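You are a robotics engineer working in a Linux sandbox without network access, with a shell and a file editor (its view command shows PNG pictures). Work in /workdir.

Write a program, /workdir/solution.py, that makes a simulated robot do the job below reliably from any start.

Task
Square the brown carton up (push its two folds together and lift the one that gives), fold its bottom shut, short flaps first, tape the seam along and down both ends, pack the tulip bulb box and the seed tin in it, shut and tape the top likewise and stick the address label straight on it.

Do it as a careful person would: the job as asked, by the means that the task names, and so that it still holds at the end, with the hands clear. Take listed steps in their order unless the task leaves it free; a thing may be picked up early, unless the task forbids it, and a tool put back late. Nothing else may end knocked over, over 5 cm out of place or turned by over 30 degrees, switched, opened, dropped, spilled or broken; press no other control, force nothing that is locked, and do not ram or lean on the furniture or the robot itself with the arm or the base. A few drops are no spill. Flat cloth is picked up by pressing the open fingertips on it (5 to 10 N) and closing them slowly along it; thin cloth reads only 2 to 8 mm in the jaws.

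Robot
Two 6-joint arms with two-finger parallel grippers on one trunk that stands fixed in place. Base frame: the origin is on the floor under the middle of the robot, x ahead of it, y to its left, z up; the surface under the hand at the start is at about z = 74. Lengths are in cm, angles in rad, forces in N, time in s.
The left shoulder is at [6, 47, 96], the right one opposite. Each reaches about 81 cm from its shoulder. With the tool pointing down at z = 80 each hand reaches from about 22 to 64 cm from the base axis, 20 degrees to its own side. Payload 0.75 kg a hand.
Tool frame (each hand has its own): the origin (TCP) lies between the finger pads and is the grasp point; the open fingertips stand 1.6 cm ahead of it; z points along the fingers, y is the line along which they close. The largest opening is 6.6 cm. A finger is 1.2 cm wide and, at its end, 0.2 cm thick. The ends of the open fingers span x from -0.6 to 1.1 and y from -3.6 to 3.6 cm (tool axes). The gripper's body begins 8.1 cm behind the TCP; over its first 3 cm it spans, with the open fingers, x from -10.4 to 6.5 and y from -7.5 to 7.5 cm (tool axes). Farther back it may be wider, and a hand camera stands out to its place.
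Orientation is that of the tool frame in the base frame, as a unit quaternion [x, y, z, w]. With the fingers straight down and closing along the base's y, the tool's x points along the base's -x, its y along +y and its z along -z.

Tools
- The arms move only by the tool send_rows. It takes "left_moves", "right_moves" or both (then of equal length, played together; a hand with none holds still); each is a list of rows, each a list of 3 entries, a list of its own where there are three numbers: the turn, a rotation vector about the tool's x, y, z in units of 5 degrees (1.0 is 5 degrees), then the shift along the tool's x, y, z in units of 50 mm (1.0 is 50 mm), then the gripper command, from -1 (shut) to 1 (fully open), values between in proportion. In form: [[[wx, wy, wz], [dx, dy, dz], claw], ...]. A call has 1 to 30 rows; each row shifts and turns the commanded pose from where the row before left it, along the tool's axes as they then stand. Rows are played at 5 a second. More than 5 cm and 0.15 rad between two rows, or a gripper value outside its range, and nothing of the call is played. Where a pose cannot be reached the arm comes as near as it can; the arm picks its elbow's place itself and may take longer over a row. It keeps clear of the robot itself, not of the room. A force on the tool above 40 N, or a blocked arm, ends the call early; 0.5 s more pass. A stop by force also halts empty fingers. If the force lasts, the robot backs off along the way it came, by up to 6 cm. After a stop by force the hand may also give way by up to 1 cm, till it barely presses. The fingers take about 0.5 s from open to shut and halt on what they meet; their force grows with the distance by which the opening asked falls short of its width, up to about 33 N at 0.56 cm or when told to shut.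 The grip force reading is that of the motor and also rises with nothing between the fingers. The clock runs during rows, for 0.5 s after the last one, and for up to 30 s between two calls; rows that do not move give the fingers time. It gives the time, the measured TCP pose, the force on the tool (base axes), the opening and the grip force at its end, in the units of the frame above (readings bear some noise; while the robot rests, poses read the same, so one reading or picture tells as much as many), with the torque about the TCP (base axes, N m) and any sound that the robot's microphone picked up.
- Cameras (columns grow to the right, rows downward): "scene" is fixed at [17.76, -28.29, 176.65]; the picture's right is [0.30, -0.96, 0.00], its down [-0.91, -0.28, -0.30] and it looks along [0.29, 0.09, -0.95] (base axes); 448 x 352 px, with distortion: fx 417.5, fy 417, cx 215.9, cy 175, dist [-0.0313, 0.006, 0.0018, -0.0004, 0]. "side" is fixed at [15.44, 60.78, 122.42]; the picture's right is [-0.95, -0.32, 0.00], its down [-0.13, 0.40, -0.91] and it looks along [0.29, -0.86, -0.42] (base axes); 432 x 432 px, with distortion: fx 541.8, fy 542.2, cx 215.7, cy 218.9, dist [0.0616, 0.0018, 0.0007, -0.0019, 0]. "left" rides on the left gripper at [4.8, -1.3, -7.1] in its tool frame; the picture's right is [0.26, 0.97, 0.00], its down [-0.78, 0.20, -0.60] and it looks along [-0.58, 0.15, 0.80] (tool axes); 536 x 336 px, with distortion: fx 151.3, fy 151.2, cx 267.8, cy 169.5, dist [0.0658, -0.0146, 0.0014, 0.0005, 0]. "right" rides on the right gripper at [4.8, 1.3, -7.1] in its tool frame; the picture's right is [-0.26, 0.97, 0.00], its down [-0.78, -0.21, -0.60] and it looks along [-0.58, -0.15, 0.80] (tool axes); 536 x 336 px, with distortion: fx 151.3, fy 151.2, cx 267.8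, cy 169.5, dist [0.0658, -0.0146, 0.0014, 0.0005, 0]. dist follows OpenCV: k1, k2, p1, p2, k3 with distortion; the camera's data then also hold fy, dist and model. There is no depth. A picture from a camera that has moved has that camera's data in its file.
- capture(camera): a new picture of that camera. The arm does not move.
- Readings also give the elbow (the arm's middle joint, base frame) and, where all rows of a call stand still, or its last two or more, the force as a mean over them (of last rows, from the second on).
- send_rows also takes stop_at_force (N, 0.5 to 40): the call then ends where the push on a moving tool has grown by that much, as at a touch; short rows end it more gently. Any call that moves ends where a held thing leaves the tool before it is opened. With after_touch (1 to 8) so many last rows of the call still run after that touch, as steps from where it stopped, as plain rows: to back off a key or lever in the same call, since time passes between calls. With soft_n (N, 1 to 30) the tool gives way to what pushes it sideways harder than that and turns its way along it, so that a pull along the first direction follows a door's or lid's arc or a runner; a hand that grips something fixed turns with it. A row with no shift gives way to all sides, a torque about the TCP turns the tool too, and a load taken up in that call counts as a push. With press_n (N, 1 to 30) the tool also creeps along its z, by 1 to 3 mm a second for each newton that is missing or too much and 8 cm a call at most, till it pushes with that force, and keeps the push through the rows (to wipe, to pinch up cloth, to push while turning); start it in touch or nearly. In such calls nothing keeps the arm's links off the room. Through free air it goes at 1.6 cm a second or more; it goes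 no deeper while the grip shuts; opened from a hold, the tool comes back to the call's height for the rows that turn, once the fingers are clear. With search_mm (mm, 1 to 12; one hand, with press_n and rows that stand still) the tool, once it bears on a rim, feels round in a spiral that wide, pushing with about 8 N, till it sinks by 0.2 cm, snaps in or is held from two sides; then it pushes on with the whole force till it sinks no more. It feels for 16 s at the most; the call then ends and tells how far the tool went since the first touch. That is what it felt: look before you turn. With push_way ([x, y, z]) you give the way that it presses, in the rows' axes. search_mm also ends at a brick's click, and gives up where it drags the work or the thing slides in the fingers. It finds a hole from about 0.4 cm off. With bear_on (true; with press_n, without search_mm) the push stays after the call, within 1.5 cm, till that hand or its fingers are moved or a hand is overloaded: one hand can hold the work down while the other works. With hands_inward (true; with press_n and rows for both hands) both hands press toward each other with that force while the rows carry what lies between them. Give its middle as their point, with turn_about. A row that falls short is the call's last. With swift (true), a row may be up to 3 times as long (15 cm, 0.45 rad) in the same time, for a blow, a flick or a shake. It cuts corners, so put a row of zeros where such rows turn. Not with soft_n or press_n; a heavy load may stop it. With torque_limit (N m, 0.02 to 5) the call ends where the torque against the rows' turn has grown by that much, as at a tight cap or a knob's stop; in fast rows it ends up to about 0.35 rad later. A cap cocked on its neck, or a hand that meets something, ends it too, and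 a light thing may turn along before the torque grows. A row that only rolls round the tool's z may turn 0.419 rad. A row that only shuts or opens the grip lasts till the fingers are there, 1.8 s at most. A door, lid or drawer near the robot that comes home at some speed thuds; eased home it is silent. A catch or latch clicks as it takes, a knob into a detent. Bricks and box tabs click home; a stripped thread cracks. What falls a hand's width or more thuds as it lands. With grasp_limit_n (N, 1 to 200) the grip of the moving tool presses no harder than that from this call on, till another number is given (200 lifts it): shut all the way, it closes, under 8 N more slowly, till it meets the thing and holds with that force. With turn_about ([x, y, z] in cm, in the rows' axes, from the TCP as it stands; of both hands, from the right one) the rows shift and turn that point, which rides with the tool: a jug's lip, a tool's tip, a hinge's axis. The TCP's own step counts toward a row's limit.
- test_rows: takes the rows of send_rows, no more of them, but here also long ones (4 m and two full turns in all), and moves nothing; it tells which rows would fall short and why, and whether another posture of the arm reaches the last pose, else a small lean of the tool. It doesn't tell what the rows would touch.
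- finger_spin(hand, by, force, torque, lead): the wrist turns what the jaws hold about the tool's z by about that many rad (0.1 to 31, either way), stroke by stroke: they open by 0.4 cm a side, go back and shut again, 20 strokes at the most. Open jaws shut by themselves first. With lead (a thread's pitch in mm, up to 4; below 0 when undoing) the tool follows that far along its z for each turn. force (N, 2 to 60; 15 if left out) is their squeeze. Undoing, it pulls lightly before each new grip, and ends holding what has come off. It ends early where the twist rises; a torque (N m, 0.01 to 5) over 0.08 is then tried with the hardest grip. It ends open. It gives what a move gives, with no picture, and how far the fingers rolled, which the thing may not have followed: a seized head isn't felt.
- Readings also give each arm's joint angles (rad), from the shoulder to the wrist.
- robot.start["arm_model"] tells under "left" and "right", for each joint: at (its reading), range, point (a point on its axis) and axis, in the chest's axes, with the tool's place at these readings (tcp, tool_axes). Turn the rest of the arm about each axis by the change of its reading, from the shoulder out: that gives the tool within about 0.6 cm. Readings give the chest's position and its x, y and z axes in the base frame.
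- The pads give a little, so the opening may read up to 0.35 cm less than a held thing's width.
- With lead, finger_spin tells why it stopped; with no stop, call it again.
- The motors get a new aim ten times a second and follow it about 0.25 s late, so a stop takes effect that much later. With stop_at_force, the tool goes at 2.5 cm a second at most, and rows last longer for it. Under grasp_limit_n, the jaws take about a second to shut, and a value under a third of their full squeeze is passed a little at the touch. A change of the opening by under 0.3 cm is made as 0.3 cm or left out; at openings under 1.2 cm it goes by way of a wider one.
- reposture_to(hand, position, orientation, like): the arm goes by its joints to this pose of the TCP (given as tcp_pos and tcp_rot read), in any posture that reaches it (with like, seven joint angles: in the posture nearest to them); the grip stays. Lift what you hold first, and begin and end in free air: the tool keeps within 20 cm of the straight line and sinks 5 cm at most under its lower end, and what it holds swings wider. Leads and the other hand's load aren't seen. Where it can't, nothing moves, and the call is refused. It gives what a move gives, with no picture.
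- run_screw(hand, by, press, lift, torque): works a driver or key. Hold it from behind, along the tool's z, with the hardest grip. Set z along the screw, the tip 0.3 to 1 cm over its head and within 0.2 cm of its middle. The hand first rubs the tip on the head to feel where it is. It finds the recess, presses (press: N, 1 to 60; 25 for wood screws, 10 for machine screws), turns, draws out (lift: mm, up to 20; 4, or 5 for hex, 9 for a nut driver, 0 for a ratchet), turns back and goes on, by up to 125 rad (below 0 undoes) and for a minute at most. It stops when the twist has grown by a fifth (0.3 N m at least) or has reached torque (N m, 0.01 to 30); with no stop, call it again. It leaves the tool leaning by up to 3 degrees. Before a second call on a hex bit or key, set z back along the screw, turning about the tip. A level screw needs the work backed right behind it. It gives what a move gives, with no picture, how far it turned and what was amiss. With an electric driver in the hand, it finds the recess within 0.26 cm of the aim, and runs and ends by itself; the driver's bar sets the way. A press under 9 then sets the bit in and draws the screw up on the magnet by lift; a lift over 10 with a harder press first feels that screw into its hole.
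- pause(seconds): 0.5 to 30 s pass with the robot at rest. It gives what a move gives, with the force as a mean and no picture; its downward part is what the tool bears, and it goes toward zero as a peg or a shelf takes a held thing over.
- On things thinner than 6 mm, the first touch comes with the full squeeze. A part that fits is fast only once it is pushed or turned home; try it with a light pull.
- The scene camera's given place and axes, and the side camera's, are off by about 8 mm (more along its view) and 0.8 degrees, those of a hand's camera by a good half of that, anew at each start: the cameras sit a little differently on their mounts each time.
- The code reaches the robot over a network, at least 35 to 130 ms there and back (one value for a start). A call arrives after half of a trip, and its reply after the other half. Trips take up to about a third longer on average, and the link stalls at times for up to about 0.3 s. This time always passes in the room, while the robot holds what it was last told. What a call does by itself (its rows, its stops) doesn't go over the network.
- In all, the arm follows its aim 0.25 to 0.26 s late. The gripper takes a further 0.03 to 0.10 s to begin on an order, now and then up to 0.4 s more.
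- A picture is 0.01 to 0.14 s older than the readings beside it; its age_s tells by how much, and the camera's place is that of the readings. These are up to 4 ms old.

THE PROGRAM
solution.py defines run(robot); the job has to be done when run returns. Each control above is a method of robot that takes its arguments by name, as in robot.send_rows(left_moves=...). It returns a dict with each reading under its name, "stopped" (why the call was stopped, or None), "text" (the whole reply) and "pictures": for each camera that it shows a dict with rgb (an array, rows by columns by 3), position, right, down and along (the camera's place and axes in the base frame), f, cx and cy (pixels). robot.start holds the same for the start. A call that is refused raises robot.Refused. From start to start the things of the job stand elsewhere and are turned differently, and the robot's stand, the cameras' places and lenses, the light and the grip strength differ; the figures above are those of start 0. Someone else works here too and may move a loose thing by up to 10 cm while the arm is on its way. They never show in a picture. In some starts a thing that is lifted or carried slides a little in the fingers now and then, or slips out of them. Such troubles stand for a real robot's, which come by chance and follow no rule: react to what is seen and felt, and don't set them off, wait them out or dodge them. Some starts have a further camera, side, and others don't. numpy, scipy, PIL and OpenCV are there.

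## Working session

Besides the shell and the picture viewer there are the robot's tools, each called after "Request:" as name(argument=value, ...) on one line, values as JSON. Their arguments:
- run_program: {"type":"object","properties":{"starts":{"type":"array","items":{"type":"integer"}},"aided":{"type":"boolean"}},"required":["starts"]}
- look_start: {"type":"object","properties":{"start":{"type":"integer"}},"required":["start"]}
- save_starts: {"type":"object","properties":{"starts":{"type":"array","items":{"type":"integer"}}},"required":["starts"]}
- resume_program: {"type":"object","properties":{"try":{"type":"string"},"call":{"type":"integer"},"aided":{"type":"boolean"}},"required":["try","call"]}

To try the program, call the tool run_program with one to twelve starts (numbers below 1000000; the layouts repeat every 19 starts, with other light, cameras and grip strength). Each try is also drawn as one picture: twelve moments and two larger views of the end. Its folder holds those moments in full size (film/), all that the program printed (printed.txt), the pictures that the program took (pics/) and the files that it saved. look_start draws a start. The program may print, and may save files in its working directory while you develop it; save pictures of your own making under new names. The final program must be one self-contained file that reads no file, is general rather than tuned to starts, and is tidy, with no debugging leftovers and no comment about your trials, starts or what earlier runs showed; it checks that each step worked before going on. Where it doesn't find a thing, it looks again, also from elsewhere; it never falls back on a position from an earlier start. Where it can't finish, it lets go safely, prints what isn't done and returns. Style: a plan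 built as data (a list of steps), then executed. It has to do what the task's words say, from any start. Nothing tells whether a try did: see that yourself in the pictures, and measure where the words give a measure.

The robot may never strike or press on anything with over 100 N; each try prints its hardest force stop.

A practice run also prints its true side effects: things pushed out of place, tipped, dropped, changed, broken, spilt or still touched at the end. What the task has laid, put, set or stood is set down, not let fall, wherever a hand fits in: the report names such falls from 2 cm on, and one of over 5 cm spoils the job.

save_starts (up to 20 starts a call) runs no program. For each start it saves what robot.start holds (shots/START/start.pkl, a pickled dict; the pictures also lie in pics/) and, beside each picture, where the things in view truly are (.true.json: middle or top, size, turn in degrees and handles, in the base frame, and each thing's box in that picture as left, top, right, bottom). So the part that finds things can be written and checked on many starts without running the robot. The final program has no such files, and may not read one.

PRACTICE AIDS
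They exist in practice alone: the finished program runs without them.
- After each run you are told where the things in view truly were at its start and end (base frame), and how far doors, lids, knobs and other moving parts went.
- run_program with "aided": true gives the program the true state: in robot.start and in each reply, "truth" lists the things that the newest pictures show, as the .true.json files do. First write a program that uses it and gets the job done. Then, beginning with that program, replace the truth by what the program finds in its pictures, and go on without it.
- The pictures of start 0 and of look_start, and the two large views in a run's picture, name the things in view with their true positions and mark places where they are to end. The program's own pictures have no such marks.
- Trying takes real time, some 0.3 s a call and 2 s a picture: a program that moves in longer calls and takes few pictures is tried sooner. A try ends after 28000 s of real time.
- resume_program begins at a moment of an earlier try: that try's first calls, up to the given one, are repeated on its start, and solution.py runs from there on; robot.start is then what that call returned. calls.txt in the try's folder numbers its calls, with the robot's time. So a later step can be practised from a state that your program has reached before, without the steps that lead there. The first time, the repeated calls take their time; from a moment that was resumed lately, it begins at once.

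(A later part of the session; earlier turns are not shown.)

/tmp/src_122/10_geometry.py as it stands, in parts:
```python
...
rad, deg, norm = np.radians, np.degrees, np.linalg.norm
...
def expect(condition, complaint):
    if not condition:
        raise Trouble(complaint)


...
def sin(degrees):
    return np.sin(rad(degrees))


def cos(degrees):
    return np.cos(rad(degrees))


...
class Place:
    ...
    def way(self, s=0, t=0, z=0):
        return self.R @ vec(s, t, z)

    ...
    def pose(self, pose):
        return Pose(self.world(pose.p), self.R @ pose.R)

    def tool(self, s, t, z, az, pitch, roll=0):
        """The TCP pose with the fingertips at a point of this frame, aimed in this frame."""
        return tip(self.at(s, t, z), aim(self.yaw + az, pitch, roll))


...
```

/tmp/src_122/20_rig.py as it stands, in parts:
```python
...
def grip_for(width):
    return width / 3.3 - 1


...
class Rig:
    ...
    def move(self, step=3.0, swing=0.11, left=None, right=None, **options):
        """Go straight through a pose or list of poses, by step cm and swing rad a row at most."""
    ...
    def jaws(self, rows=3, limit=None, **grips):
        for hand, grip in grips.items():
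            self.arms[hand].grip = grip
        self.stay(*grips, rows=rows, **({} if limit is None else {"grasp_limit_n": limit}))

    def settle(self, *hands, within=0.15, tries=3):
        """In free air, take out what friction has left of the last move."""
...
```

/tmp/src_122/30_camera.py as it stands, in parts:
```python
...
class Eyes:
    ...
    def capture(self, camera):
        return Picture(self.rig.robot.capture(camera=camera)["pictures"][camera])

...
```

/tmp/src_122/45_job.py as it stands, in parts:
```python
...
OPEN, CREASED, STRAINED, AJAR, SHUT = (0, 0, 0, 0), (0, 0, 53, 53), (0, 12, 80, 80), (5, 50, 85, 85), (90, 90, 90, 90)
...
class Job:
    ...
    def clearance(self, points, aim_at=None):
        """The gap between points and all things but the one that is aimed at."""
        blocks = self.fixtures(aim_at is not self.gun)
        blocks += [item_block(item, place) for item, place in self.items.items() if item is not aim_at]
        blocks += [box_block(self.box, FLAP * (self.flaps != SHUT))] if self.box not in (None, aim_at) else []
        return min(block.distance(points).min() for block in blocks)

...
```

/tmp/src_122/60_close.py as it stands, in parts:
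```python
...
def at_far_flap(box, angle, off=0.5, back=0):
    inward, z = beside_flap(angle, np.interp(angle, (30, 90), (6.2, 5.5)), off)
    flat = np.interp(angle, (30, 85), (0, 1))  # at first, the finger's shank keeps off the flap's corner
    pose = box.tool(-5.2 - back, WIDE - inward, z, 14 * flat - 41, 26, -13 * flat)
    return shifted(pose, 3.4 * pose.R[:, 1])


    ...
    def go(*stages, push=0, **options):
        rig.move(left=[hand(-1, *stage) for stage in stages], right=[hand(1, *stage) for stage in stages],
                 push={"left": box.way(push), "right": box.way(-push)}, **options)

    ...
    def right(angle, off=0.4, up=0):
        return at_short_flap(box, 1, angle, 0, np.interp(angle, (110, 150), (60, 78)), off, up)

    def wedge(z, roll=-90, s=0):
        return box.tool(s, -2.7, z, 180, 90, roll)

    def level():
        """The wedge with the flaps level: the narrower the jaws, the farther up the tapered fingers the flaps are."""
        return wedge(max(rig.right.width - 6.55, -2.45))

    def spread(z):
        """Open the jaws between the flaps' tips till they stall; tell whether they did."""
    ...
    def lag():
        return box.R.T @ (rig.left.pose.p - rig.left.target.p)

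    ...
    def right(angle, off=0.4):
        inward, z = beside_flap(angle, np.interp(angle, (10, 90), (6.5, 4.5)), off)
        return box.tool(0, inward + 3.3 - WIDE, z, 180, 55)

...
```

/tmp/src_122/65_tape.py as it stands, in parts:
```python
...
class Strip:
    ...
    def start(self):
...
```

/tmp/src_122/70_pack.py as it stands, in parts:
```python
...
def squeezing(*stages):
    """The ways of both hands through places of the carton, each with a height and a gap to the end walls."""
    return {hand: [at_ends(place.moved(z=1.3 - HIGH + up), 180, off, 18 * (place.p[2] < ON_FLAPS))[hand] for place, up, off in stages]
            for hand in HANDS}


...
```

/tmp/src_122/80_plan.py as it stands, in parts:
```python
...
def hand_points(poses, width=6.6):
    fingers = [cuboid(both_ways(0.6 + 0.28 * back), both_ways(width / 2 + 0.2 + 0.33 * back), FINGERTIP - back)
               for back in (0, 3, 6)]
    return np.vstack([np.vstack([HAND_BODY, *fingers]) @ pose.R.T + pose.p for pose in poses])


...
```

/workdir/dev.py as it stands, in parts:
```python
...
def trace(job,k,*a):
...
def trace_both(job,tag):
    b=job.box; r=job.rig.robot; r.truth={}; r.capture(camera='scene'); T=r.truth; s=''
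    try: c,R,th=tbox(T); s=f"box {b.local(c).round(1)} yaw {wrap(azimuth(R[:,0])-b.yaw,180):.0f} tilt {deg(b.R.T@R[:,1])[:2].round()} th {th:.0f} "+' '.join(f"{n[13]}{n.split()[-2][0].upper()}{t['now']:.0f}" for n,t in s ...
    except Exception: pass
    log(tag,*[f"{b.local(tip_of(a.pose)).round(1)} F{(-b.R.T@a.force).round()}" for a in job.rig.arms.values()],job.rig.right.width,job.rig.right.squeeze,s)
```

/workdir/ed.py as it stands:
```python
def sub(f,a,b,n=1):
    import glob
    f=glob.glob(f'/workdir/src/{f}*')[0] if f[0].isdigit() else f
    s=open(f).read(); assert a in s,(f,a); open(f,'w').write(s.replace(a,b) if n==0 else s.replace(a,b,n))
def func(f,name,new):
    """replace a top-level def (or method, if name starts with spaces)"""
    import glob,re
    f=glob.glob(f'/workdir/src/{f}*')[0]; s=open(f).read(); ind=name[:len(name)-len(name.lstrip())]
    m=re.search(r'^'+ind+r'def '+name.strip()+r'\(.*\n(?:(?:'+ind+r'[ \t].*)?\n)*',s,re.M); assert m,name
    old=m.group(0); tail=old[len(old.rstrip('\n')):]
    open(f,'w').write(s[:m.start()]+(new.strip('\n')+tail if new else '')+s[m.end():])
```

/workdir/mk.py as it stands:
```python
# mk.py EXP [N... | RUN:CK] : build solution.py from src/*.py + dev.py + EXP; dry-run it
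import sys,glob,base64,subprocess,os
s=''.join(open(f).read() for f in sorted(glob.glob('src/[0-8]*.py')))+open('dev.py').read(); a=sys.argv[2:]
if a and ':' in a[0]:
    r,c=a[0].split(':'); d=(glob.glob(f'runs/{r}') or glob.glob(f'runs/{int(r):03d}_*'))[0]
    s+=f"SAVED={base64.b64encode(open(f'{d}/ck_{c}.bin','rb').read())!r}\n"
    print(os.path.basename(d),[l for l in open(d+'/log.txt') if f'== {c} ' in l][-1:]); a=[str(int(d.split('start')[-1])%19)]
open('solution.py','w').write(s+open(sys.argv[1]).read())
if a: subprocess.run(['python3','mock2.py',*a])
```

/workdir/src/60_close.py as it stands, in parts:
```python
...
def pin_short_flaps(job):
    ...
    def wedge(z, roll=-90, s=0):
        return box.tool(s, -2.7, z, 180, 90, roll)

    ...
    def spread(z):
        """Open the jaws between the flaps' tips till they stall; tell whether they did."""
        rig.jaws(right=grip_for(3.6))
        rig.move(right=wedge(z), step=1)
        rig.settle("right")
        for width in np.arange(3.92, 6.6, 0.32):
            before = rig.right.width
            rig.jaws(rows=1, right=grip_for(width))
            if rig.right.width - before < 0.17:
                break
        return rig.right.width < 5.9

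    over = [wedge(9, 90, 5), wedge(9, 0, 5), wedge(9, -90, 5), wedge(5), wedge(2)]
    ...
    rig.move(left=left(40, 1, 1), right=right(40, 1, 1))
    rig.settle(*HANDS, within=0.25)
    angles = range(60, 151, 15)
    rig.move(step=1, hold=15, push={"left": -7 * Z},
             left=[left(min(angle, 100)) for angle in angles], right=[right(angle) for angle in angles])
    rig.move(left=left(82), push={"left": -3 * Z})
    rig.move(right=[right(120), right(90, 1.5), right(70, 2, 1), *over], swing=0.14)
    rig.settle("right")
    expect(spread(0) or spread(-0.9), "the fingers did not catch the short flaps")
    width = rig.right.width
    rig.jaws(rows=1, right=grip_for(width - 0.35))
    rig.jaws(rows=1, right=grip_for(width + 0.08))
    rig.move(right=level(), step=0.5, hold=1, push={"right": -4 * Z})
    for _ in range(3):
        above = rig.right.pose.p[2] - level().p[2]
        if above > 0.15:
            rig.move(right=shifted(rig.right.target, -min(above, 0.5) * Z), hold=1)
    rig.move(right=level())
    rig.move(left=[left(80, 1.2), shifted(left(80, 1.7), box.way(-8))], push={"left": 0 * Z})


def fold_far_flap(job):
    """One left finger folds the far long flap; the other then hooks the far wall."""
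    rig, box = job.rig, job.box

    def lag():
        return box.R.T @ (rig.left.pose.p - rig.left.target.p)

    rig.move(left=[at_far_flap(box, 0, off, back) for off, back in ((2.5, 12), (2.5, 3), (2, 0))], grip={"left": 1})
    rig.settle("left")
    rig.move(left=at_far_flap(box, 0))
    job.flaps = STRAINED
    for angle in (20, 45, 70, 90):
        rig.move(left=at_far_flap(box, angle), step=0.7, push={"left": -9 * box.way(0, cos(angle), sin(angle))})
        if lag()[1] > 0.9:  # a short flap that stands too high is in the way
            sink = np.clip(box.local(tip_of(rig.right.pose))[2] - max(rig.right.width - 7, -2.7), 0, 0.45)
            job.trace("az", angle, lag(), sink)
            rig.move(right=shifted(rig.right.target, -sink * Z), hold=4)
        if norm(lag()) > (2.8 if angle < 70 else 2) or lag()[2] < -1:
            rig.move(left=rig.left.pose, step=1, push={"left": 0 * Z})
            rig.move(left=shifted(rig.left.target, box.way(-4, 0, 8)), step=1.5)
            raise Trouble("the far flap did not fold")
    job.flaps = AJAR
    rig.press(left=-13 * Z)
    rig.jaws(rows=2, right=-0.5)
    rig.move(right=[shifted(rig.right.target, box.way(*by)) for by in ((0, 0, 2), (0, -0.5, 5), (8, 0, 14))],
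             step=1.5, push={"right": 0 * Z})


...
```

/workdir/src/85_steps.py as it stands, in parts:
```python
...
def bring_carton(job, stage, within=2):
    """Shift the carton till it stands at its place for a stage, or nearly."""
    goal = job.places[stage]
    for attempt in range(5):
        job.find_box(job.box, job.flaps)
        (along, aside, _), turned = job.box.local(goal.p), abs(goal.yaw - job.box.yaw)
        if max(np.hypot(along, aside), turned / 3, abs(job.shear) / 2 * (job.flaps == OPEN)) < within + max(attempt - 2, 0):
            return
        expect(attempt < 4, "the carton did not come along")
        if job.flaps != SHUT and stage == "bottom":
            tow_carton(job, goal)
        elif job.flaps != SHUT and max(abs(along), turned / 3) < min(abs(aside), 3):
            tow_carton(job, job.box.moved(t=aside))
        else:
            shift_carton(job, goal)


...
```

```bash
cd /workdir && cat t59.py; grep -A1 "^## 9" runs/122_start106/log.txt runs/122_start109/log.txt | grep see | cut -c1-150; python3 t59.py 122_start106 9 l "34.5,-17.5,91.75,-66" 0:80 | awk '{printf "%s | ", $0} NR%2==0{print ""}' | sed -n '5,24p'
```

```text
# t59.py RUN step hands "x,y,z,yaw" [slice]: like t25 with a given frame
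import numpy as np,glob,cv2,sys,re
exec(open('src/10_geometry.py').read())
np.set_printoptions(suppress=True,precision=1,linewidth=200,formatter={'float':lambda x:f"{x:.1f}"})
d=glob.glob(f'runs/{sys.argv[1]}*')[0]; D=np.load(d+'/data.npy'); x=eval(sys.argv[4]); B=Place(x[:3],x[3])
D=D[(D[:,0]==int(sys.argv[2]))&np.isin(D[:,2],['lr'.index(c) for c in sys.argv[3]])]
if len(sys.argv)>5: D=eval('D['+sys.argv[5]+']')
for r in D:
    h=HANDS[int(r[2])]; P,Q=forward(h,r[3:9]),forward(h,r[15:21])
    print(int(r[1]),h[0],B.local(tip_of(Q)),'e',(tip_of(P)-tip_of(Q))@B.R,'F',(-r[21:24]@B.R).round().astype(int))
runs/122_start106/log.txt-   see standing carton (34.5,-12.9,-68) [ 2.2  0.4  1.4 53.  53.   0.  -0. ] m=0.97 #230 |  wall [-0.4 -8.1 -5.2] 0.1
runs/122_start106/log.txt-   see standing carton (34.4,-13.2,-66) [ 1.6 -0.1 19.4 80.  80.  -0.  -0.3] m=0.91 #276 |  wall [-0.3 -8.3 -5.2] -0.1
runs/122_start106/log.txt-   see standing carton (34.1,-13.1,-65) [ 1.6 -0.1 19.3 80.  80.  -0.  -0.3] m=0.90 #317 |  wall [-0.3 -8.3 -5.2] 0.1
runs/122_start109/log.txt-   see standing carton (37.4,-11.7,-61) [ 2.3  1.4 -1.1 53.  53.   0.2 -0. ] m=0.93 #256 |  wall [-0.3 -8.4 -5.2] 0.0
runs/122_start109/log.txt-   see standing carton (37.3,-11.6,-61) [ 1.9  0.9  9.  80.  80.   0.2 -0. ] m=0.88 #310 |  wall [-0.2 -8.4 -5.2] 0.1
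runs/122_start109/log.txt-   see standing carton (36.9,-11.2,-59) [ 1.7  1.3  8.3 80.  80.   0.2 -0. ] m=0.83 #369 |  wall [-0.3 -8.4 -5.2] 0.1
239 l [-11.2 1.1 0.5] e [0.2 -0.0 -0.1] F [-4 -1  0] | 258 l [-19.4 1.4 2.0] e [0.0 -0.1 0.1] F [-4 -2  2] | 
260 l [-7.1 13.5 5.7] e [-0.3 0.0 -0.4] F [8 5 0] | 261 l [-7.1 13.5 5.7] e [0.0 -0.1 -0.1] F [8 4 1] | 
262 l [-7.2 12.0 5.7] e [0.1 -0.0 -0.6] F [-9 -4  1] | 263 l [-7.3 9.8 5.5] e [0.1 -0.4 -0.5] F [ -7 -10  -1] | 
264 l [-7.6 7.7 4.0] e [0.1 0.6 0.2] F [-5 -9 -6] | 265 l [-8.0 6.5 1.6] e [0.2 2.4 1.5] F [ -6  -8 -11] | 
267 l [-7.9 8.6 3.0] e [0.3 0.2 0.6] F [2 1 2] | 268 l [-11.9 8.9 10.9] e [0.2 -0.1 -0.1] F [-7 -3  2] | 
269 l [-11.6 8.8 10.8] e [0.1 0.0 0.3] F [3 1 1] | 270 l [-15.5 11.2 14.9] e [0.1 -0.0 -0.0] F [-6 -3  0] | 
274 l [-60.8 10.2 14.2] e [-0.2 -0.4 0.2] F [-1 -1 -1] | 275 l [-60.0 11.0 12.4] e [-0.2 -0.3 -0.0] F [-1  1 -3] | 
277 l [-60.8 10.2 14.2] e [-0.4 -0.4 0.1] F [ 0 -1  0] | 278 l [-12.0 0.6 14.2] e [0.1 -0.2 -0.1] F [5 2 0] | 
279 l [-11.7 0.7 12.0] e [0.1 -0.2 0.1] F [3 1 0] | 280 l [-11.9 0.7 5.6] e [-0.0 -0.4 -0.2] F [-1  1 -2] | 
281 l [-11.9 0.7 5.6] e [-0.0 0.1 0.1] F [0 0 3] | 282 l [-11.0 0.7 -0.7] e [0.3 0.4 0.3] F [  5   0 -10] | 
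283 l [-11.0 0.6 0.5] e [0.3 0.3 -0.5] F [-5 -1  1] | 302 l [-19.2 0.7 2.0] e [0.2 0.1 0.1] F [-5 -1  2] | 
304 l [-7.3 13.2 5.7] e [-0.2 0.3 -0.1] F [7 4 0] | 305 l [-7.3 13.2 5.7] e [0.0 0.1 -0.1] F [7 4 0] | 
306 l [-7.3 11.7 5.7] e [0.1 0.0 -0.6] F [-10  -4   1] | 307 l [-7.3 9.5 5.5] e [0.1 -1.5 -1.1] F [-6 -7  0] | 
308 l [-7.2 8.0 4.4] e [-0.1 0.4 0.2] F [ 6  2 -1] | 309 l [-11.2 8.1 12.4] e [0.0 0.0 -0.5] F [-5 -2  0] | 
310 l [-11.2 8.2 11.9] e [-0.1 -0.0 -0.0] F [4 2 1] | 311 l [-14.3 11.3 16.1] e [0.1 0.2 -0.2] F [-2  1  2] | 
315 l [-60.8 10.2 14.2] e [-0.3 -0.3 0.3] F [ 0 -1 -2] | 316 l [-60.0 11.0 12.4] e [-0.3 -0.2 -0.1] F [ 0  0 -3] | 
318 l [-60.8 10.2 14.2] e [-0.4 -0.4 0.1] F [ 0  0 -2] | 319 l [-12.2 0.3 14.2] e [-0.0 -0.1 -0.1] F [5 0 1] | 
320 l [-11.9 0.4 12.0] e [0.1 -0.0 0.1] F [4 1 0] | 321 l [-12.1 0.3 5.6] e [-0.0 -0.3 -0.1] F [-1  0 -2] | 
322 l [-12.1 0.3 5.6] e [-0.1 -0.0 0.1] F [-5  0  1] | 324 l [-11.2 0.3 -0.7] e [0.3 0.2 0.4] F [ 5  0 -9] | 
325 l [-11.2 0.3 0.6] e [0.3 0.2 -0.2] F [-5 -2  1] | 342 l [-19.4 0.2 2.0] e [0.2 0.1 0.2] F [-4 -1  3] | 
```

```bash
cd /workdir && cat > e2.py <<'E'
TRACE={'box'}
def fold_far_flap(job):
    rig, box = job.rig, job.box
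    rig.move(left=[at_far_flap(box, 0, off, back) for off, back in ((2.5, 12), (2.5, 3), (2, 0))], grip={"left": 1})
    rig.settle("left")
    rig.move(left=at_far_flap(box, 0))
    for angle in (20, 33, 45, 58, 70):
        rig.move(left=at_far_flap(box, angle), step=0.7, push={"left": -9 * box.way(0, cos(angle), sin(angle))})
        trace_both(job,angle)
        if angle in (45,70):
            rig.robot.capture(camera='left')
            if 'side' in rig.robot.start['pictures'] or 1:
                try: rig.robot.capture(camera='side')
                except Exception: pass
def run(robot): go(robot,9,10)
E
python3 mk.py e2.py 122_start106:9 | tail -2
```

```text
11 calls 25 rows 187 0s {}
122_start106 ['== 9 call 230 t 394\n']
```

Request:
resume_program(try="122_start106", call=230, aided=true)

```text
start 106: the program ran to its end; ended at 449 s after 42 calls; force stops 0; side effects: order carton back bottom is still touched; order carton left bottom is still touched; order carton right bottom is still touched; picture: runs/123_start106/film.png
truly, at the start (base frame, cm): brown carton middle [35.0, -27.0, 74.2], turned -90.0 degrees; tulip bulb box middle [38.7, -7.2, 77.5], turned -97.0 degrees; brown carton inside top [30.5, -27.0, 81.8], turned -90.0 degrees; seed tin middle [28.4, -9.9, 77.7], turned 46.0 degrees; address label middle [49.0, -3.5, 81.5], turned -90.0 degrees; brown carton left bottom flap middle [26.5, -24.0, 74.8], turned to 0.0 degrees (shut 90.0, open 0.0); label feeder middle [51.6, -3.5, 77.7], turned -90.0 degrees; brown carton left wall middle [35.0, -24.0, 74.8], turned to 2.0 degrees (shut 90.0, open 0.0); brown carton front bottom flap middle [26.1, -27.0, 74.2], turned to 0.0 degrees (shut 90.0, open 0.0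); brown carton left top flap middle [43.5, -24.0, 74.8], turned to 0.0 degrees (shut 90.0, open 0.0); brown carton back bottom flap middle [26.1, -42.0, 75.1], turned to 0.0 degrees (shut 90.0, open 0.0); brown carton back wall middle [35.0, -42.0, 75.1], turned to 178.0 degrees (shut 90.0, open 0.0); brown carton right bottom flap middle [26.5, -45.0, 74.4], turned to -0.0 degrees (shut 90.0, open 0.0); brown carton right wall middle [35.0, -45.0, 74.4], turned to 2.0 degrees (shut 90.0, open 0.0); brown carton front top flap middle [43.9, -27.0, 74.2], turned to 0.0 degrees (shut 90.0, open 0.0); brown carton back top flap middle [43.9, -42.0, 75.1], turned to 0.0 degrees (shut 90.0, open 0.0)
truly, at the end (base frame, cm): brown carton middle [26.6, -15.9, 86.6], turned -67.0 degrees; tulip bulb box middle [51.9, 16.0, 77.5], turned -97.0 degrees; brown carton inside top [33.6, -12.9, 91.1], turned -67.0 degrees; seed tin middle [44.1, 18.2, 77.7], turned 47.0 degrees; address label middle [49.0, -3.5, 81.5], turned -90.0 degrees; brown carton back bottom flap middle [38.8, -11.2, 94.8], turned to 36.2 degrees (shut 90.0, open 0.0); brown carton front bottom flap middle [26.5, -16.0, 95.5], turned to -0.9 degrees (shut 90.0, open 0.0); brown carton left bottom flap middle [30.9, -6.8, 90.7], turned to 99.5 degrees (shut 90.0, open 0.0); brown carton right bottom flap middle [36.5, -19.4, 91.1], turned to 94.0 degrees (shut 90.0, open 0.0); brown carton back wall middle [40.9, -10.3, 86.6], turned to 91.7 degrees (shut 90.0, open 0.0); brown carton left wall middle [29.6, -3.3, 86.6], turned to 88.3 degrees (shut 90.0, open 0.0); brown carton right wall middle [37.9, -23.0, 86.6], turned to 88.3 degrees (shut 90.0, open 0.0); brown carton front top flap middle [26.7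, -15.9, 77.8], turned to 2.6 degrees (shut 90.0, open 0.0); brown carton back top flap middle [40.8, -10.4, 77.8], turned to 1.1 degrees (shut 90.0, open 0.0); brown carton left top flap middle [29.6, -3.3, 78.2], turned to 0.0 degrees (shut 90.0, open 0.0); brown carton right top flap middle [37.9, -23.0, 78.2], turned to 0.0 degrees (shut 90.0, open 0.0)
truly, parts that move: brown carton left bottom flap turns from 90 (shut) to 0 (open) degrees: 0 at the start, 0 to 99.5 on the way, 99.5 at the end; brown carton left wall turns from 90 (shut) to 0 (open) degrees: 2 at the start, 2 to 135 on the way, 88.3 at the end; brown carton front bottom flap turns from 90 (shut) to 0 (open) degrees: 0 at the start, -0.9 to 0 on the way, -0.9 at the end; brown carton left top flap turns from 90 (shut) to 0 (open) degrees: 0 at the start, 0 to 0 on the way, 0 at the end; brown carton back bottom flap turns from 90 (shut) to 0 (open) degrees: 0 at the start, -11.1 to 36.2 on the way, 36.2 at the end; brown carton back wall turns from 90 (shut) to 0 (open) degrees: 178 at the start, 45 to 178 on the way, 91.7 at the end; brown carton right bottom flap turns from 90 (shut) to 0 (open) degrees: -0 at the start, -0 to 131.3 on the way, 94 at the end; brown carton right wall turns from 90 (shut) to 0 (open) degrees: 2 at the start, 2 to 135 on the way, 88.3 at the end
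```

```bash
cd /workdir && cat runs/123_*/log.txt | cut -c1-220; ls runs/123_*/pics | grep png
```

```text
## 9 fold the bottom's far long flap
   see standing carton (34.4,-12.9,-68) [ 1.2  0.5  1.9 53.  53.   0.  -0.1] m=0.97 #231 |  wall [-0.2 -8.1 -5.2] -0.1
 l tip [28.8  1.1 93.7] err [ 0.17 -0.06  0.13] [0.1 0.2 0.1] F [ 3. -3. -2.] w 0.0
 r tip [ 31.9 -13.9  89.8] err [ 0.05 -0.08 -0.44] [-0.4  0.   0.1] F [-1.  0.  3.] w 4.59
     leftB=97 leftW=88 rightB=92 c=[ 34.2 -13.   86.6] yaw=-68 ez=0.00 a=[ 0.  0. -1.]
20 [-2.9  8.4  5.4] F[ -6. -11.  -1.] [ 0.  -3.1 -2.6] F[-2.  5. -2.] 4.63 0.0 box [ 0.  -0.6 -5. ] yaw 1 tilt [0. 1.] th 88 bB15 lB99 rB94
33 [-3.1  8.1  5. ] F[ -5. -11.  -5.] [ 0.  -3.1 -2.6] F[-2.  5. -1.] 4.63 0.0 box [-0.  -0.7 -5.2] yaw 1 tilt [0. 0.] th 88 bB20 fT2 lB100 rB94
45 [-3.3  7.3  4.4] F[-4. -9. -5.] [ 0.  -3.1 -2.6] F[-2.  5. -2.] 4.63 0.1 box [-0.  -0.7 -5.2] yaw 1 tilt [0. 0.] th 88 bB34 fT2 lB100 rB94
58 [-3.5  7.4  4.2] F[ -3.  -8. -11.] [ 0.  -3.1 -2.6] F[-2.  5. -0.] 4.63 0.2 box [-0.  -0.7 -5.2] yaw 1 tilt [0. 0.] th 88 bB36 fT3 lB100 rB94
70 [-3.7  7.8  3.8] F[  1.  -7. -14.] [ 0.  -3.1 -2.6] F[-3.  4. -2.] 4.63 0.1 box [-0.  -0.7 -5.2] yaw 1 tilt [0. 0.] th 88 bB36 fT3 lB100 rB94
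 l tip [38.1 -7.4 93.7] err [2.18 0.93 1.83] [-1.5  1.   3.2] F [ 6.  3. 14.] w 6.58
 r tip [ 31.9 -13.9  89.8] err [-0.37 -0.18 -0.66] [-1.1  0.5  0.8] F [-3. -4.  2.] w 4.63
     backB=36 frontT=3 leftB=100 leftW=88 rightB=94 c=[ 33.8 -13.1  86.6] yaw=-67 ez=0.00 a=[ 0.  0. -1.]
== 10 call 272 t 448
268_scene.png
269_scene.png
293_scene.png
298_scene.png
300_scene.png
302_scene.png
303_left.png
304_side.png
306_scene.png
308_scene.png
309_left.png
310_side.png
311_scene.png
```

```bash
cd /workdir && python3 -c "
import cv2,numpy as np
a=cv2.imread('runs/123_start106/pics/309_left.png'); b=cv2.imread('runs/123_start106/pics/310_side.png')
a=cv2.resize(a[0:200,140:400],None,fx=2.5,fy=2.5,interpolation=cv2.INTER_CUBIC); b=cv2.resize(b[70:236,130:296],(500,500),interpolation=cv2.INTER_CUBIC)
cv2.imwrite('v/a.png',np.hstack([a,b]))"; grep -n "def hand_points" -A14 src/80_plan.py; grep -n "HAND_" src/*.py | head
```

```text
11:def hand_points(poses, width=6.6):
12-    fingers = [cuboid(both_ways(0.6 + 0.28 * back), both_ways(width / 2 + 0.2 + 0.33 * back), FINGERTIP - back)
13-               for back in (0, 3, 6)]
14-    return np.vstack([np.vstack([HAND_BODY, *fingers]) @ pose.R.T + pose.p for pose in poses])
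15-
16-
17-def sheet(s, t, z):
18-    """Points all over a level rectangle with these ends."""
19-    return cuboid(*[np.linspace(*ends, int(abs(ends[1] - ends[0]) / 3.5) + 2) for ends in (s, t)], z)
20-
21-
22-def shortfall(*margins):
23-    return sum(min(margin, 0) ** 2 for margin in margins)
24-
25-
src/80_plan.py:5:HAND_BODY = np.vstack([cuboid((-1.3, 1.3), np.linspace(-7.5, 7.5, 5), (-9.8, -7.5)),
src/80_plan.py:14:    return np.vstack([np.vstack([HAND_BODY, *fingers]) @ pose.R.T + pose.p for pose in poses])
```

View /workdir/v/a.png

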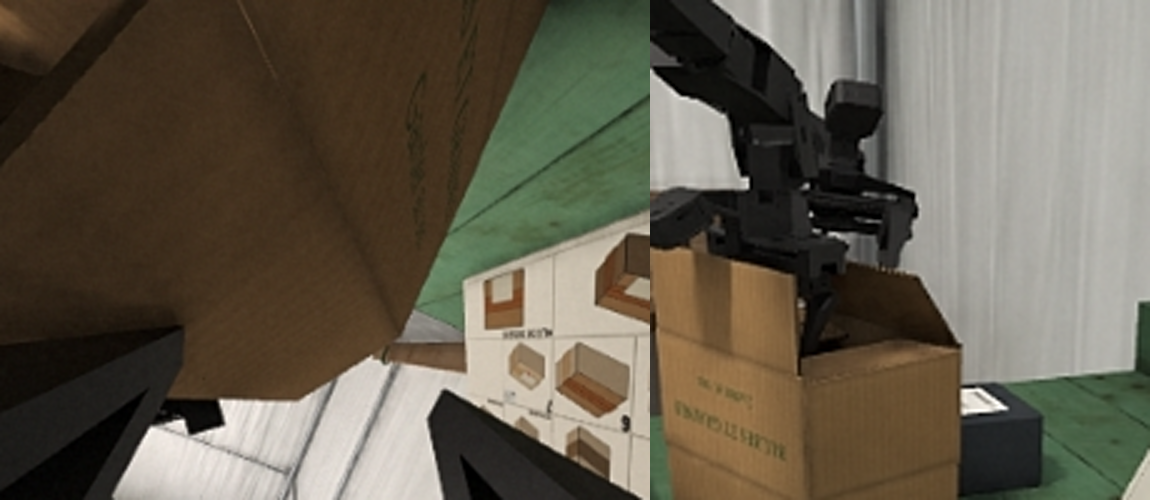

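```bash
cd /workdir && cat src/70_pack.py src/80_plan.py
```

```text
# ---------------------------------------------------------------- turning over

def at_ends(axis, angle, off=0, steeper=0, lead=-10):
    """Both hands at the end walls, on the axis that the carton has been turned about by angle; the left one is ahead by lead."""
    return {hand: tip(axis.at(side * (LONG + CARD / 2 + off)),
                      turn(axis.way(1), roll) @ aim(axis.yaw + 90 + 90 * side, pitch * cos(roll), 180))
            for hand, side, pitch, roll in (("left", -1, 15 + steeper, angle + lead), ("right", 1, 20 + steeper / 2, angle))}


def turn_over(job):
    """Squeeze the end walls between the open fingertips, level with the centre of mass, and roll both hands."""
    rig, goal = job.rig, job.places["packing"]
    start, end = job.box.moved(z=-HIGH - 1.3), goal.moved(z=-HIGH + 1.3)
    high = [Place((*place.p[:2], 98), place.yaw) for place in (start, end)]
    turning = [(high[0].toward(high[1], angle / 180), angle, 0, 0) for angle in range(0, 181, 20)]
    stages = [(start.moved(z=14), 0, 4, 0), (start, 0, 2, 0), (start, 0, 0, 0), *turning,
              *[(end.moved(z=z), 180, off, steeper) for z, off, steeper in ((6, 0, 0), (1.5, 0, 0), (0, 0, 0), (0, 2, 10), (18, 5, 10))]]

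    def hands(way):
        return {hand: [at_ends(axis, way * angle, *more, 15 * way)[hand] for axis, angle, *more in stages] for hand in HANDS}

    def merit(paths):
        job.trace("az", [rig.arms[hand].posture(paths[hand])[0] for hand in HANDS], job.clearance(hand_points(paths["left"]), job.box), job.clearance(hand_points(paths["right"]), job.box))
        return min(*[rig.arms[hand].posture(paths[hand])[0] for hand in HANDS], 0.07 * job.clearance(hand_points(paths["left"]), job.box))

    def go(first, last, squeeze=17, lift=0.5, **options):
        axis = stages[first][0]
        rig.move(**{hand: paths[hand][first:last] for hand in HANDS}, **options,
                 push={"left": axis.way(squeeze, 0, lift), "right": axis.way(-squeeze, 0, lift)})
        expect(norm(tip_of(rig.left.pose) - tip_of(rig.right.pose)) > 2 * LONG - 2, "the carton slid out of the hands")

    paths = max(map(hands, (1, -1)), key=merit)
    rig.left.grip = rig.right.grip = 1
    rig.fly(**paths)
    go(1, 2, 0, 0)
    rig.settle(*HANDS)
    go(2, 3, 0, 0, step=0.6)
    rig.press(rows=4, left=start.way(17), right=start.way(-17))
    go(3, 4, step=2)
    job.trace("box")
    go(4, 7)
    go(7, 10)
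    go(10, -4, step=2)
    job.trace("box")
    go(-4, -3, step=0.6)
    go(-3, -2, lift=0, step=0.4, hold=1)
    rig.press(rows=3, left=0 * Z, right=0 * Z)
    go(-2, None, 0, 0, step=2)
    rig.park()
    job.box = goal


def tow_carton(job, goal):
    """Take the carton along by its near flap; till its bottom is taped, a squeeze would fold it up."""
    rig, start = job.rig, job.box
    up = 4.5 if start.p[2] == ON_FLAPS else 2.8  # hanging free, it springs square
    stages = (0, 10), (0, 2), (0, up), (0.5, up), (1, up), (1, 1.9), (1, 10)
    path = best_way(rig.right, ([start.toward(goal, share).tool(0, -WIDE, z, 90, pitch, roll) for share, z in stages]
                                for pitch, roll in product((88, 75), (-90, 90))))
    rig.right.grip = 0.4
    rig.fly(right=path)
    rig.settle("right")
    rig.move(right=path[1], step=1.5)
    rig.jaws(rows=6, limit=200, right=-1)
    rig.move(right=path[2:-1], step=1, swing=0.05, hold=1)
    job.trace("box")
    rig.jaws(right=0)
    rig.move(right=path[-1])
    rig.park()
    job.box = goal


def squeezing(*stages):
    """The ways of both hands through places of the carton, each with a height and a gap to the end walls."""
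    return {hand: [at_ends(place.moved(z=1.3 - HIGH + up), 180, off, 18 * (place.p[2] < ON_FLAPS))[hand] for place, up, off in stages]
            for hand in HANDS}


def shifting_ways(start, goal):
    return squeezing((start, 12, 3), (start, 0, 0), (goal, 0, 0), (goal, 12, 3))


def shift_carton(job, goal):
    """Squeeze the end walls and take the carton to a place, just clear of the table."""
    rig, start = job.rig, job.box
    weight = 1 + sum(item.weight for item, place in job.items.items() if place.p[2] > TABLE)
    rig.left.grip = rig.right.grip = 1
    rig.fly(**shifting_ways(start, goal))
    rig.move(**squeezing((start, 0, 2)))
    rig.settle(*HANDS, within=0.25)
    rig.move(step=0.8, **squeezing((start, 0, 0)))
    rig.press(rows=3, left=start.way(13), right=start.way(-13))
    for share, up in ((0, 1), (0.5, 1), (1, 1), (1, -0.1)):
        place = start.toward(goal, share)
        rig.move(step=1.2 if up > 0 else 0.4, hold=1, **squeezing((place, up, 0)),
                 push={"left": place.way(13, 0, up * weight / 2), "right": place.way(-13, 0, up * weight / 2)})
    job.trace("box")
    rig.press(left=0 * Z, right=0 * Z)
    rig.move(**squeezing((goal, 0, 3), (goal, 12, 4)))
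    rig.park()
    job.box = goal


# ---------------------------------------------------------------- carrying the tulip box and the tin

def best_way(arm, ways, onward=False, clear=lambda way: 9):
    """Of several paths, the first that keeps well off the joint limits and is clear, or else the best; onward: from where the arm is."""
    rated = []
    for way in ways:
        leeway = arm.leeway(arm.goal, [arm.target, *way]) if onward else arm.posture(way)[0]
        rated.append((min(leeway, 0.12 * (clear(way) - 1)), way))
        if rated[-1][0] > 0.12:
            break
    return max(rated, key=lambda r: r[0])[1]


def over_item(item, place, up=0, tilt=0, lean=0):
    """The TCP pose at the top of an item that tilts toward the shoulder; the fingers also lean along the item."""
    R = turn(np.cross(heading(azimuth(place.p - SHOULDER["left"])), Z), tilt)
    return Pose(place.at(z=up) + (item.height - 0.02 * lean) * R[:, 2], R @ aim(place.yaw, 90 - lean))


def grasps(item, place):
    """The item's place, turned to each way in which the fingers can take it."""
    outward = azimuth(place.p - SHOULDER["left"])
    if item.oblong:
        return sorted((place, place.moved(yaw=180)), key=lambda turned: abs(wrap(turned.yaw - outward)))
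    return [Place(place.p, outward + by) for by in (0, 45, -45, 90, -90, 135, -135)]


def carry(job, item, ways):
    """Take an item by its top along the best of ways(place): over it, at it, ..., just over its goal, at its goal."""
    rig, place = job.rig, job.items[item]
    path = best_way(rig.left, ways(place), clear=lambda way: job.clearance(hand_points(way[:2] + way[-1:] * (not job.box)), item))
    job.trace("az", job.clearance(hand_points(path[:2]), item))
    rig.left.grip = 1
    rig.fly(left=path)
    rig.move(left=shifted(path[1], 4 * Z))
    rig.settle("left")
    job.confirm_item(item)
    rig.move(left=path[1], step=1)
    rig.jaws(rows=6, limit=15, left=-1)
    job.trace("item", item)
    if abs(rig.left.width - item.width) > 0.8:
        raise Trouble(f"the fingers missed the {item.name}")
    rig.move(left=path[2:-3], step=2.5, push={"left": item.weight * Z})
    rig.settle("left", within=0.25)
    rig.move(left=path[-3], step=1.5)
    for by in ((0, 0), (0.7, 0), (0.3, 0.8), (0.3, -0.8), (-0.7, 0)):  # a little aside where it comes to bear too high
        above, down = (shifted(pose, job.places["packing"].way(*by)) for pose in path[-2:])
        rig.move(left=above, step=1.5)
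        rig.settle("left", within=0.25)
        rig.move(left=down, step=0.7, hold=1)
        job.trace("item", item)
        if rig.left.pose.p[2] < down.p[2] + 1:
            break
    rig.left.push, rig.left.trim = 0 * Z, np.zeros(6)
    rig.jaws(left=grip_for(item.width + 0.9))
    rig.move(left=path[:-5:-1][1:], step=2)
    rig.park()


def move_item(job, item, goal):
    """Stand an item elsewhere on the table."""
    def ways(place):
        for lean, start, turned in product((0, 12, 22, 32, 42), grasps(item, place), (0, 180)):
            if lean == 0 or abs(wrap(start.yaw - azimuth(place.p - SHOULDER["left"]))) < 90:
                end = Place(goal.p, start.yaw + wrap(goal.yaw - start.yaw, 180) * item.oblong + turned)
                yield [over_item(item, at, up, lean=lean) for at, up in (
                    (start, 8), (start, -0.2), (start, 9.5), (start.toward(end, 0.5), 10),
                    (end, 9.5), (end, 6), (end, 1.5), (end, -0.2))]

    carry(job, item, ways)
    job.items[item] = goal


def pack(job, item):
    """Stand an item in the carton, with the hand turned so that its rail passes between the flaps."""
    box, floor = job.box, -2 * HIGH + 1.5 * CARD
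    spot, turned, tilt, lean = item.stowage

    def ways(place):
        for start, yaw in product(grasps(item, place), (turned, -turned)):
            t = 8.6 * sin(lean) * sin(yaw)
            inside = [over_item(item, box.moved(s, t, floor, yaw), *stage, lean) for s, *stage in (
                (-3.5, 19.5, 12 + lean / 2), (min(spot - 0.7, -2), 9, 7), (spot, 3.2, tilt), (spot, 0, tilt))]
            yield [over_item(item, start, *stage, lean) for stage in ((8, 0), (-0.2, 0), (8, 2), (19.5, 12))] + inside

    carry(job, item, ways)
    job.items[item] = box.moved(spot, 0, floor, turned)


# ---------------------------------------------------------------- finding room for each stage

HAND_BODY = np.vstack([cuboid((-1.3, 1.3), np.linspace(-7.5, 7.5, 5), (-9.8, -7.5)),
                       cuboid((-10.6, -6), (-2.3, 0, 2.3), (-14, -10)),
                       cuboid(6.5, (-2, 2), -8.3), cuboid(5.3, (-2, 2), -7.2),
                       cuboid((-2.5, 2.5), (-3, 3), (-22, -18, -14))])


def hand_points(poses, width=6.6):
    fingers = [cuboid(both_ways(0.6 + 0.28 * back), both_ways(width / 2 + 0.2 + 0.33 * back), FINGERTIP - back)
               for back in (0, 3, 6)]
    return np.vstack([np.vstack([HAND_BODY, *fingers]) @ pose.R.T + pose.p for pose in poses])


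def sheet(s, t, z):
    """Points all over a level rectangle with these ends."""
    return cuboid(*[np.linspace(*ends, int(abs(ends[1] - ends[0]) / 3.5) + 2) for ends in (s, t)], z)


def shortfall(*margins):
    return sum(min(margin, 0) ** 2 for margin in margins)


class Need:
    """What a stage needs, in the carton's frame: free room, table underfoot, and hands in reach."""

    def __init__(self, room, feet=None, width=6.6, taping=False, **poses):
        self.room = np.vstack([room, *[hand_points(path, width) for path in poses.values()]])
        self.feet, self.taping, self.poses = feet, taping, poses

    def strain(self, job, place):
        points = place.world(self.room) + Z
        points = points[points[:, 2] < TABLE + 16]
        gaps = vec(*[block.distance(points).min(initial=9) for block in job.fixtures(not self.taping)])
        margins = [*2 * (gaps - 1.5), *5 * (gaps - 0.9)]
        for hand, path in self.poses.items():
            path = [place.pose(pose) for pose in path]
            reach = [stretch(hand, pose) for pose in path]
            joints = vec(PARK[hand], *[q - job.rig.arms[hand].offset for pose in path for q in postures(hand, pose)])
            margins += [58.5 - max(reach), 5 * (60 - max(reach)), (min(reach) - 20) / 2,
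                        15 * (np.abs(joints[:, 4]).min() - 0.25), 30 * (JOINT_HIGH[1] - 0.07 - joints[:, 1].max())]
        if self.feet is not None:
            margins.append(job.inland(place.world(self.feet)).min() / 2)
        return shortfall(*margins)


@cache
def lying_needs():
    """For sliding the flat carton, for cracking it, for raising its walls, and for leaning them over."""
    across = both_ways(HIGH + FLAP - 1)
    feet, body = cuboid((0, 2 * LONG), both_ways(HIGH + 4), 0), sheet((1, FLAT - 1), across, 0.5)
    leaning = np.vstack([sheet((-z, 2 * LONG), both_ways(HIGH + FLAP + 0.5), z) for z in (0, 4, 7.5, 11)])
    stops = [behind_left_fold(ORIGIN, s, 0, angle) for s, angle in product((-3, 0), (0, 100))]
    return (Need(body),
            Need(body, feet, 0, left=[at_left_fold(ORIGIN, s, 0) for s in (1, -2)],
                 right=[at_right_fold(ORIGIN, 1, z) for z in (0, 10)]),
            Need(body, left=stops, right=[shifted(astride_fold(ORIGIN, 15, 0), 2.2 * X)]),
            Need(leaning, feet, left=stops, right=[astride_fold(ORIGIN, 135)]))


@cache
def pinch_needs(angle):
    """For each direction from which the right hand can pinch the near flap, the most level first."""
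    top = top_wall(ORIGIN, angle)
    return {way: Need(top.p, right=to_near_flap(top, *way)[1:]) for way in product((13, 18, 23), (0, -15, -30))}


@cache
def standing_needs(level):
    """With the upper creases at level: for setting the carton down, for folding its flaps, and for taping them."""
    low, turned, slack = TABLE - level, *((0, 2) if level == ON_FLAPS else (180, 1))
    body = sheet(both_ways(LONG + slack), both_ways(WIDE + slack), (low + 2, low + 5))
    feet = cuboid(both_ways(LONG + 2 * slack - 4), both_ways(WIDE + 2 * slack - 4), 0)
    left, right = ([at_ends(ORIGIN.moved(z=-HIGH - 1.3 * cos(turned)), way * turned, 3, turned / 10, 15 * way)[hand] for way in (1, -1)]
                   for hand in HANDS)
    stages = (-15, 3, -5), (-15, -5, 0), (13, -4.5, -90), (17, -3, -42)
    gun = np.vstack([GUN_BODY, cuboid((22, 24.7), 2, (-3, 0, 3))])
    return (Need(body, feet, left=left, right=right + [ORIGIN.tool(0, WIDE, 5, 90, 87, -90)] * (level == ON_FLAPS)),
            Need(Z, left=[at_short_flap(ORIGIN, -1, 100, -25, 25), at_far_flap(ORIGIN, 90), across_seam(ORIGIN)]),
            Need(np.vstack([gun @ pose.R.T + pose.p for pose in (gun_over(ORIGIN, *stage) for stage in stages)]), taping=True,
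                 right=[with_gun(held_pose(*HELD), ORIGIN, *stage) for stage in stages]))


def standing_place(job, level, needs, distance, slew):
    """A free place at about that distance from the left shoulder, with the seam pointing to it within slew."""
    rated = []
    for az, farther, yaw in product(range(-76, -51), (-6, -4.5, -3, -2, -1, 0, 1, 2), range(-slew, 13, 4)):
        place = Place((*(SHOULDER["left"] + (distance + farther) * heading(az))[:2], level), az + yaw)
        dislike = ((az + 61) / 10) ** 2 + (farther / (1.5 if farther > 0 else 4)) ** 2 + (1.2 * yaw / slew) ** 2
        rated.append((sum(need.strain(job, place) for need in needs) + dislike, place))
    return min(rated, key=lambda r: r[0])[1]


def best_shift(job, flat, leaning, pinches):
    """The strain and the shift of the best place, right of flat, to lean the walls over and pinch the flap."""
    return min((leaning.strain(job, flat.moved(shift)) + shift / 15
                + min(need.strain(job, flat.moved(shift)) + (pitch - 13) / 10 for (pitch, _), need in pinches.items()), shift)
               for shift in (0, 4, 8, 12))


def opening_strain(job, flat):
    """How ill suited a place is for opening the carton; the right arm pushes hard only on a line near its shoulder."""
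    _, cracking, raising, _ = lying_needs()
    return (cracking.strain(job, flat) + raising.strain(job, flat)
            + shortfall((18 - abs(flat.yaw + 88)) / 4, (40 + flat.local(SHOULDER["right"])[1]) / 3))


def lying_strain(job, flat):
    return opening_strain(job, flat) + best_shift(job, flat, lying_needs()[-1], pinch_needs(85))[0]


def lying_place(job):
    """Where to square the carton: where it lies, unless there is too little room or reach there."""
    start, sliding = job.flat, lying_needs()[0]

    def effort(place):
        return norm(place.at(FLAT / 2) - start.at(FLAT / 2)) / 10 + abs(place.yaw - start.yaw) / 8 + (place is not start)

    places = [start] + [Place((x, y, TABLE), start.yaw + yaw) for x, y, yaw in
                        product(range(26, 51, 2), range(-18, 7, 2), range(-24, 25, 6))]
    places.sort(key=lambda place: effort(place) + opening_strain(job, place))
    return min(places[:60], key=lambda place: effort(place) + lying_strain(job, place)
               + sum(sliding.strain(job, start.toward(place, share)) for share in (0.3, 0.6)))


def label_grips(job):
    """Azimuths and pitches of the left fingers at the label, each with the room that it needs and its drawback."""
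    grips = []
    for az, pitch in product((-20, -30, -10, -40), (12, 20, 28, 34)):
        way = to_label(job.label, az, pitch)
        room = hand_points(way[1:6], 3.3)
        grips.append((az, pitch, room, ((az + 15) / 15) ** 2 + (pitch - 12) / 8 + shortfall(
            2 * (STAND.distance(room).min() - 0.7), 20 * (job.rig.left.posture(way + to_carton(job.box, az)[:2])[0] - 0.1))))
    return grips


def label_strain(job, box, az, pitch, room, drawback):
    return drawback + shortfall(2 * (box_block(box).distance(room).min() - 1.7)) + Need(Z, left=to_carton(ORIGIN, az)[2:]).strain(job, box)


def labelling_place(job):
    """Where the shut carton leaves the left hand room at the feeder; it slides only lengthwise, on an arc."""
    ends = at_ends(ORIGIN.moved(z=1.3 - HIGH), 180, 3, 18)
    sliding = Need(sheet(both_ways(LONG), both_ways(WIDE), -5), cuboid(both_ways(LONG - 3), both_ways(WIDE - 3), 0),
                   left=[ends["left"]], right=[ends["right"]])
    box, grips = job.box, label_grips(job)

    def cost(place):
        return (min(label_strain(job, place, *grip) for grip in grips)
                + (place is not box) * (1 + norm(place.p - box.p) / 10 + sliding.strain(job, place)))

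    def stiffness(place):
        return shortfall(*[20 * (job.rig.arms[hand].posture(way)[0] - 0.08) for hand, way in shifting_ways(box, place).items()])

    places = [box.moved(yaw=by / 2).moved(way, yaw=by / 2) for way, by in product(range(3, 20, 2), range(-40, 11, 10))]
    return min([box] + sorted(places, key=cost)[:12], key=lambda place: cost(place) + (place is not box) * stiffness(place))


def working_room(job):
    """Points that the carton and the hands will sweep in the stages still to come before packing."""
    points = [job.places["bottom"].world(need.room) for need in standing_needs(ON_FLAPS)]
    points += [job.places["packing"].world(standing_needs(ON_BOTTOM)[0].room)]
    sliding, cracking, raising, leaning = lying_needs()
    flat = job.places["flat"]
    shift = best_shift(job, flat, leaning, pinch_needs(85))[1]
    points += [job.flat.toward(flat, share).world(sliding.room) for share in (0, 0.5)]
    points += [flat.world(cracking.room), flat.world(raising.room), flat.moved(shift).world(leaning.room)]
    points = np.vstack(points)
    return points[points[:, 2] < TABLE + 11]


def item_strain(job, item, place, room, margin=0):
    """How badly an item at place is in the way, or out of easy reach."""
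    reach = norm((place.p - SHOULDER["left"])[:2])
    beside = box_block(job.places["packing"]).distance(place.world(cuboid(0, both_ways(4 * item.oblong), 0)), level=True).min()
    return shortfall(item_block(item, place).distance(room).min() - 2 - margin, beside - 6.5 - margin, 57 - margin - reach, (reach - 24) / 2)


def footprint(item, place):
    return place.world(sheet(both_ways(item.length / 2), both_ways(item.width / 2), 1))


def crowding(points, blocks):
    return shortfall(*[2 * (block.distance(points, level=True).min() - 3) for block in blocks])


def waiting_places(job, item, room, blocks):
    """The best free places on the table for an item, each with its cost."""
    start, rated = job.items[item], []
    for x, y, yaw in product(range(20, 60, 2), range(0, 44, 2), range(-90, 90, 30) if item.oblong else [0]):
        place = Place((x, y, TABLE), start.yaw * item.oblong + yaw)
        points = footprint(item, place)
        footing = job.inland(points).min() - 2
        if footing > -1:
            rated.append((item_strain(job, item, place, room, 1) + item_strain(job, item, place, room, 4) / 20
                          + norm(place.p - start.p) / 20 + abs(yaw) / 120 + shortfall(2 * footing) + crowding(points, blocks), place))
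    return sorted(rated, key=lambda r: r[0])[:60]


def waiting_place(job, item, room):
    """Where an item can wait, leaving a place for the other one if that has to move as well."""
    other = TIN if item == TULIPS else TULIPS
    ours = waiting_places(job, item, room, [*job.fixtures(), item_block(other, job.items[other])])
    moves = not job.box and item_strain(job, other, job.items[other], room) > 0.1
    theirs = [(cost, footprint(other, place)) for cost, place in waiting_places(job, other, room, job.fixtures())] if moves else []
    return min(ours, key=lambda r: r[0] + min(
        (cost + crowding(points, [item_block(item, r[1])]) for cost, points in theirs), default=0))[1]
```

```bash
cd /workdir && cat > /tmp/p.py <<'E'
from ed import *
sub('60','box.tool(s, -2.7, z, 180, 90, roll)','box.tool(s, -3.9, z, 180, 90, roll)')
sub('60','''        """Open the jaws between the flaps' tips till they stall; tell whether they did."""
        rig.jaws(right=grip_for(3.6))
        rig.move(right=wedge(z), step=1)
        rig.settle("right")
        for width in np.arange(3.92, 6.6, 0.32):
            before = rig.right.width
            rig.jaws(rows=1, right=grip_for(width))
            if rig.right.width - before < 0.17:
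                break
        return rig.right.width < 5.9
''','''        """Open the jaws between the flaps' tips till they stall or the flaps lift the hand; give their width."""
        rig.jaws(right=grip_for(3.6))
        rig.move(right=wedge(z), step=1)
        rig.settle("right")
        height = rig.right.pose.p[2]
        for width in np.arange(3.92, 6.6, 0.32):
            before = rig.right.width
            rig.jaws(rows=1, right=grip_for(width))
            if rig.right.width - before < 0.17 or rig.right.pose.p[2] > height + 0.3:
                break
        job.trace("az", z, width, rig.right.width, rig.right.pose.p[2] - height)
        return rig.right.width
''')
sub('60','expect(spread(0) or spread(-0.9),','expect(spread(-0.3) < 5.6 or spread(-1.1) < 5.9,')
sub('60','''    rig.move(right=level())
''','''    rig.move(right=level())
    expect(rig.right.pose.p[2] < level().p[2] + 0.8, "the short flaps did not go down")
''')
sub('60','''        rig.move(left=at_far_flap(box, angle), step=0.7, push={"left": -9 * box.way(0, cos(angle), sin(angle))})
''','''        rig.move(left=at_far_flap(box, angle), right=rig.right.target, step=0.7,
                 push={"left": -9 * box.way(0, cos(angle), sin(angle)), "right": box.way(0, 5 * cos(angle), -4)})
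''')
sub('60','if norm(lag()) > (2.8 if angle < 70 else 2) or lag()[2] < -1:','if norm(lag()) > 2.8 or angle >= 70 and (norm(lag()) > 2 or lag()[2] < -1):')
sub('85','''        if job.flaps != SHUT and stage == "bottom":
''','''        cramped = job.clearance(hand_points(squeezing((job.box, 0, 2))["left"]), job.box) < -0.3
        if job.flaps != SHUT and (stage == "bottom" or cramped):
''')
E
PYTHONPATH=. python3 /tmp/p.py && cat > e2.py <<'E'
TRACE={'box'}
def run(robot): go(robot,9,11)
E
python3 mk.py e2.py 122_start106:9 | tail -2; grep "== 9\b" runs/122_start{107,109,112}/log.txt; grep "== 19" runs/122_start116/log.txt
```

```text
11 calls 50 rows 336 1s {}
122_start106 ['== 9 call 230 t 394\n']
runs/122_start107/log.txt:== 9 call 233 t 391
runs/122_start109/log.txt:== 9 call 256 t 414
runs/122_start112/log.txt:== 9 call 250 t 405
== 19 call 498 t 778
```

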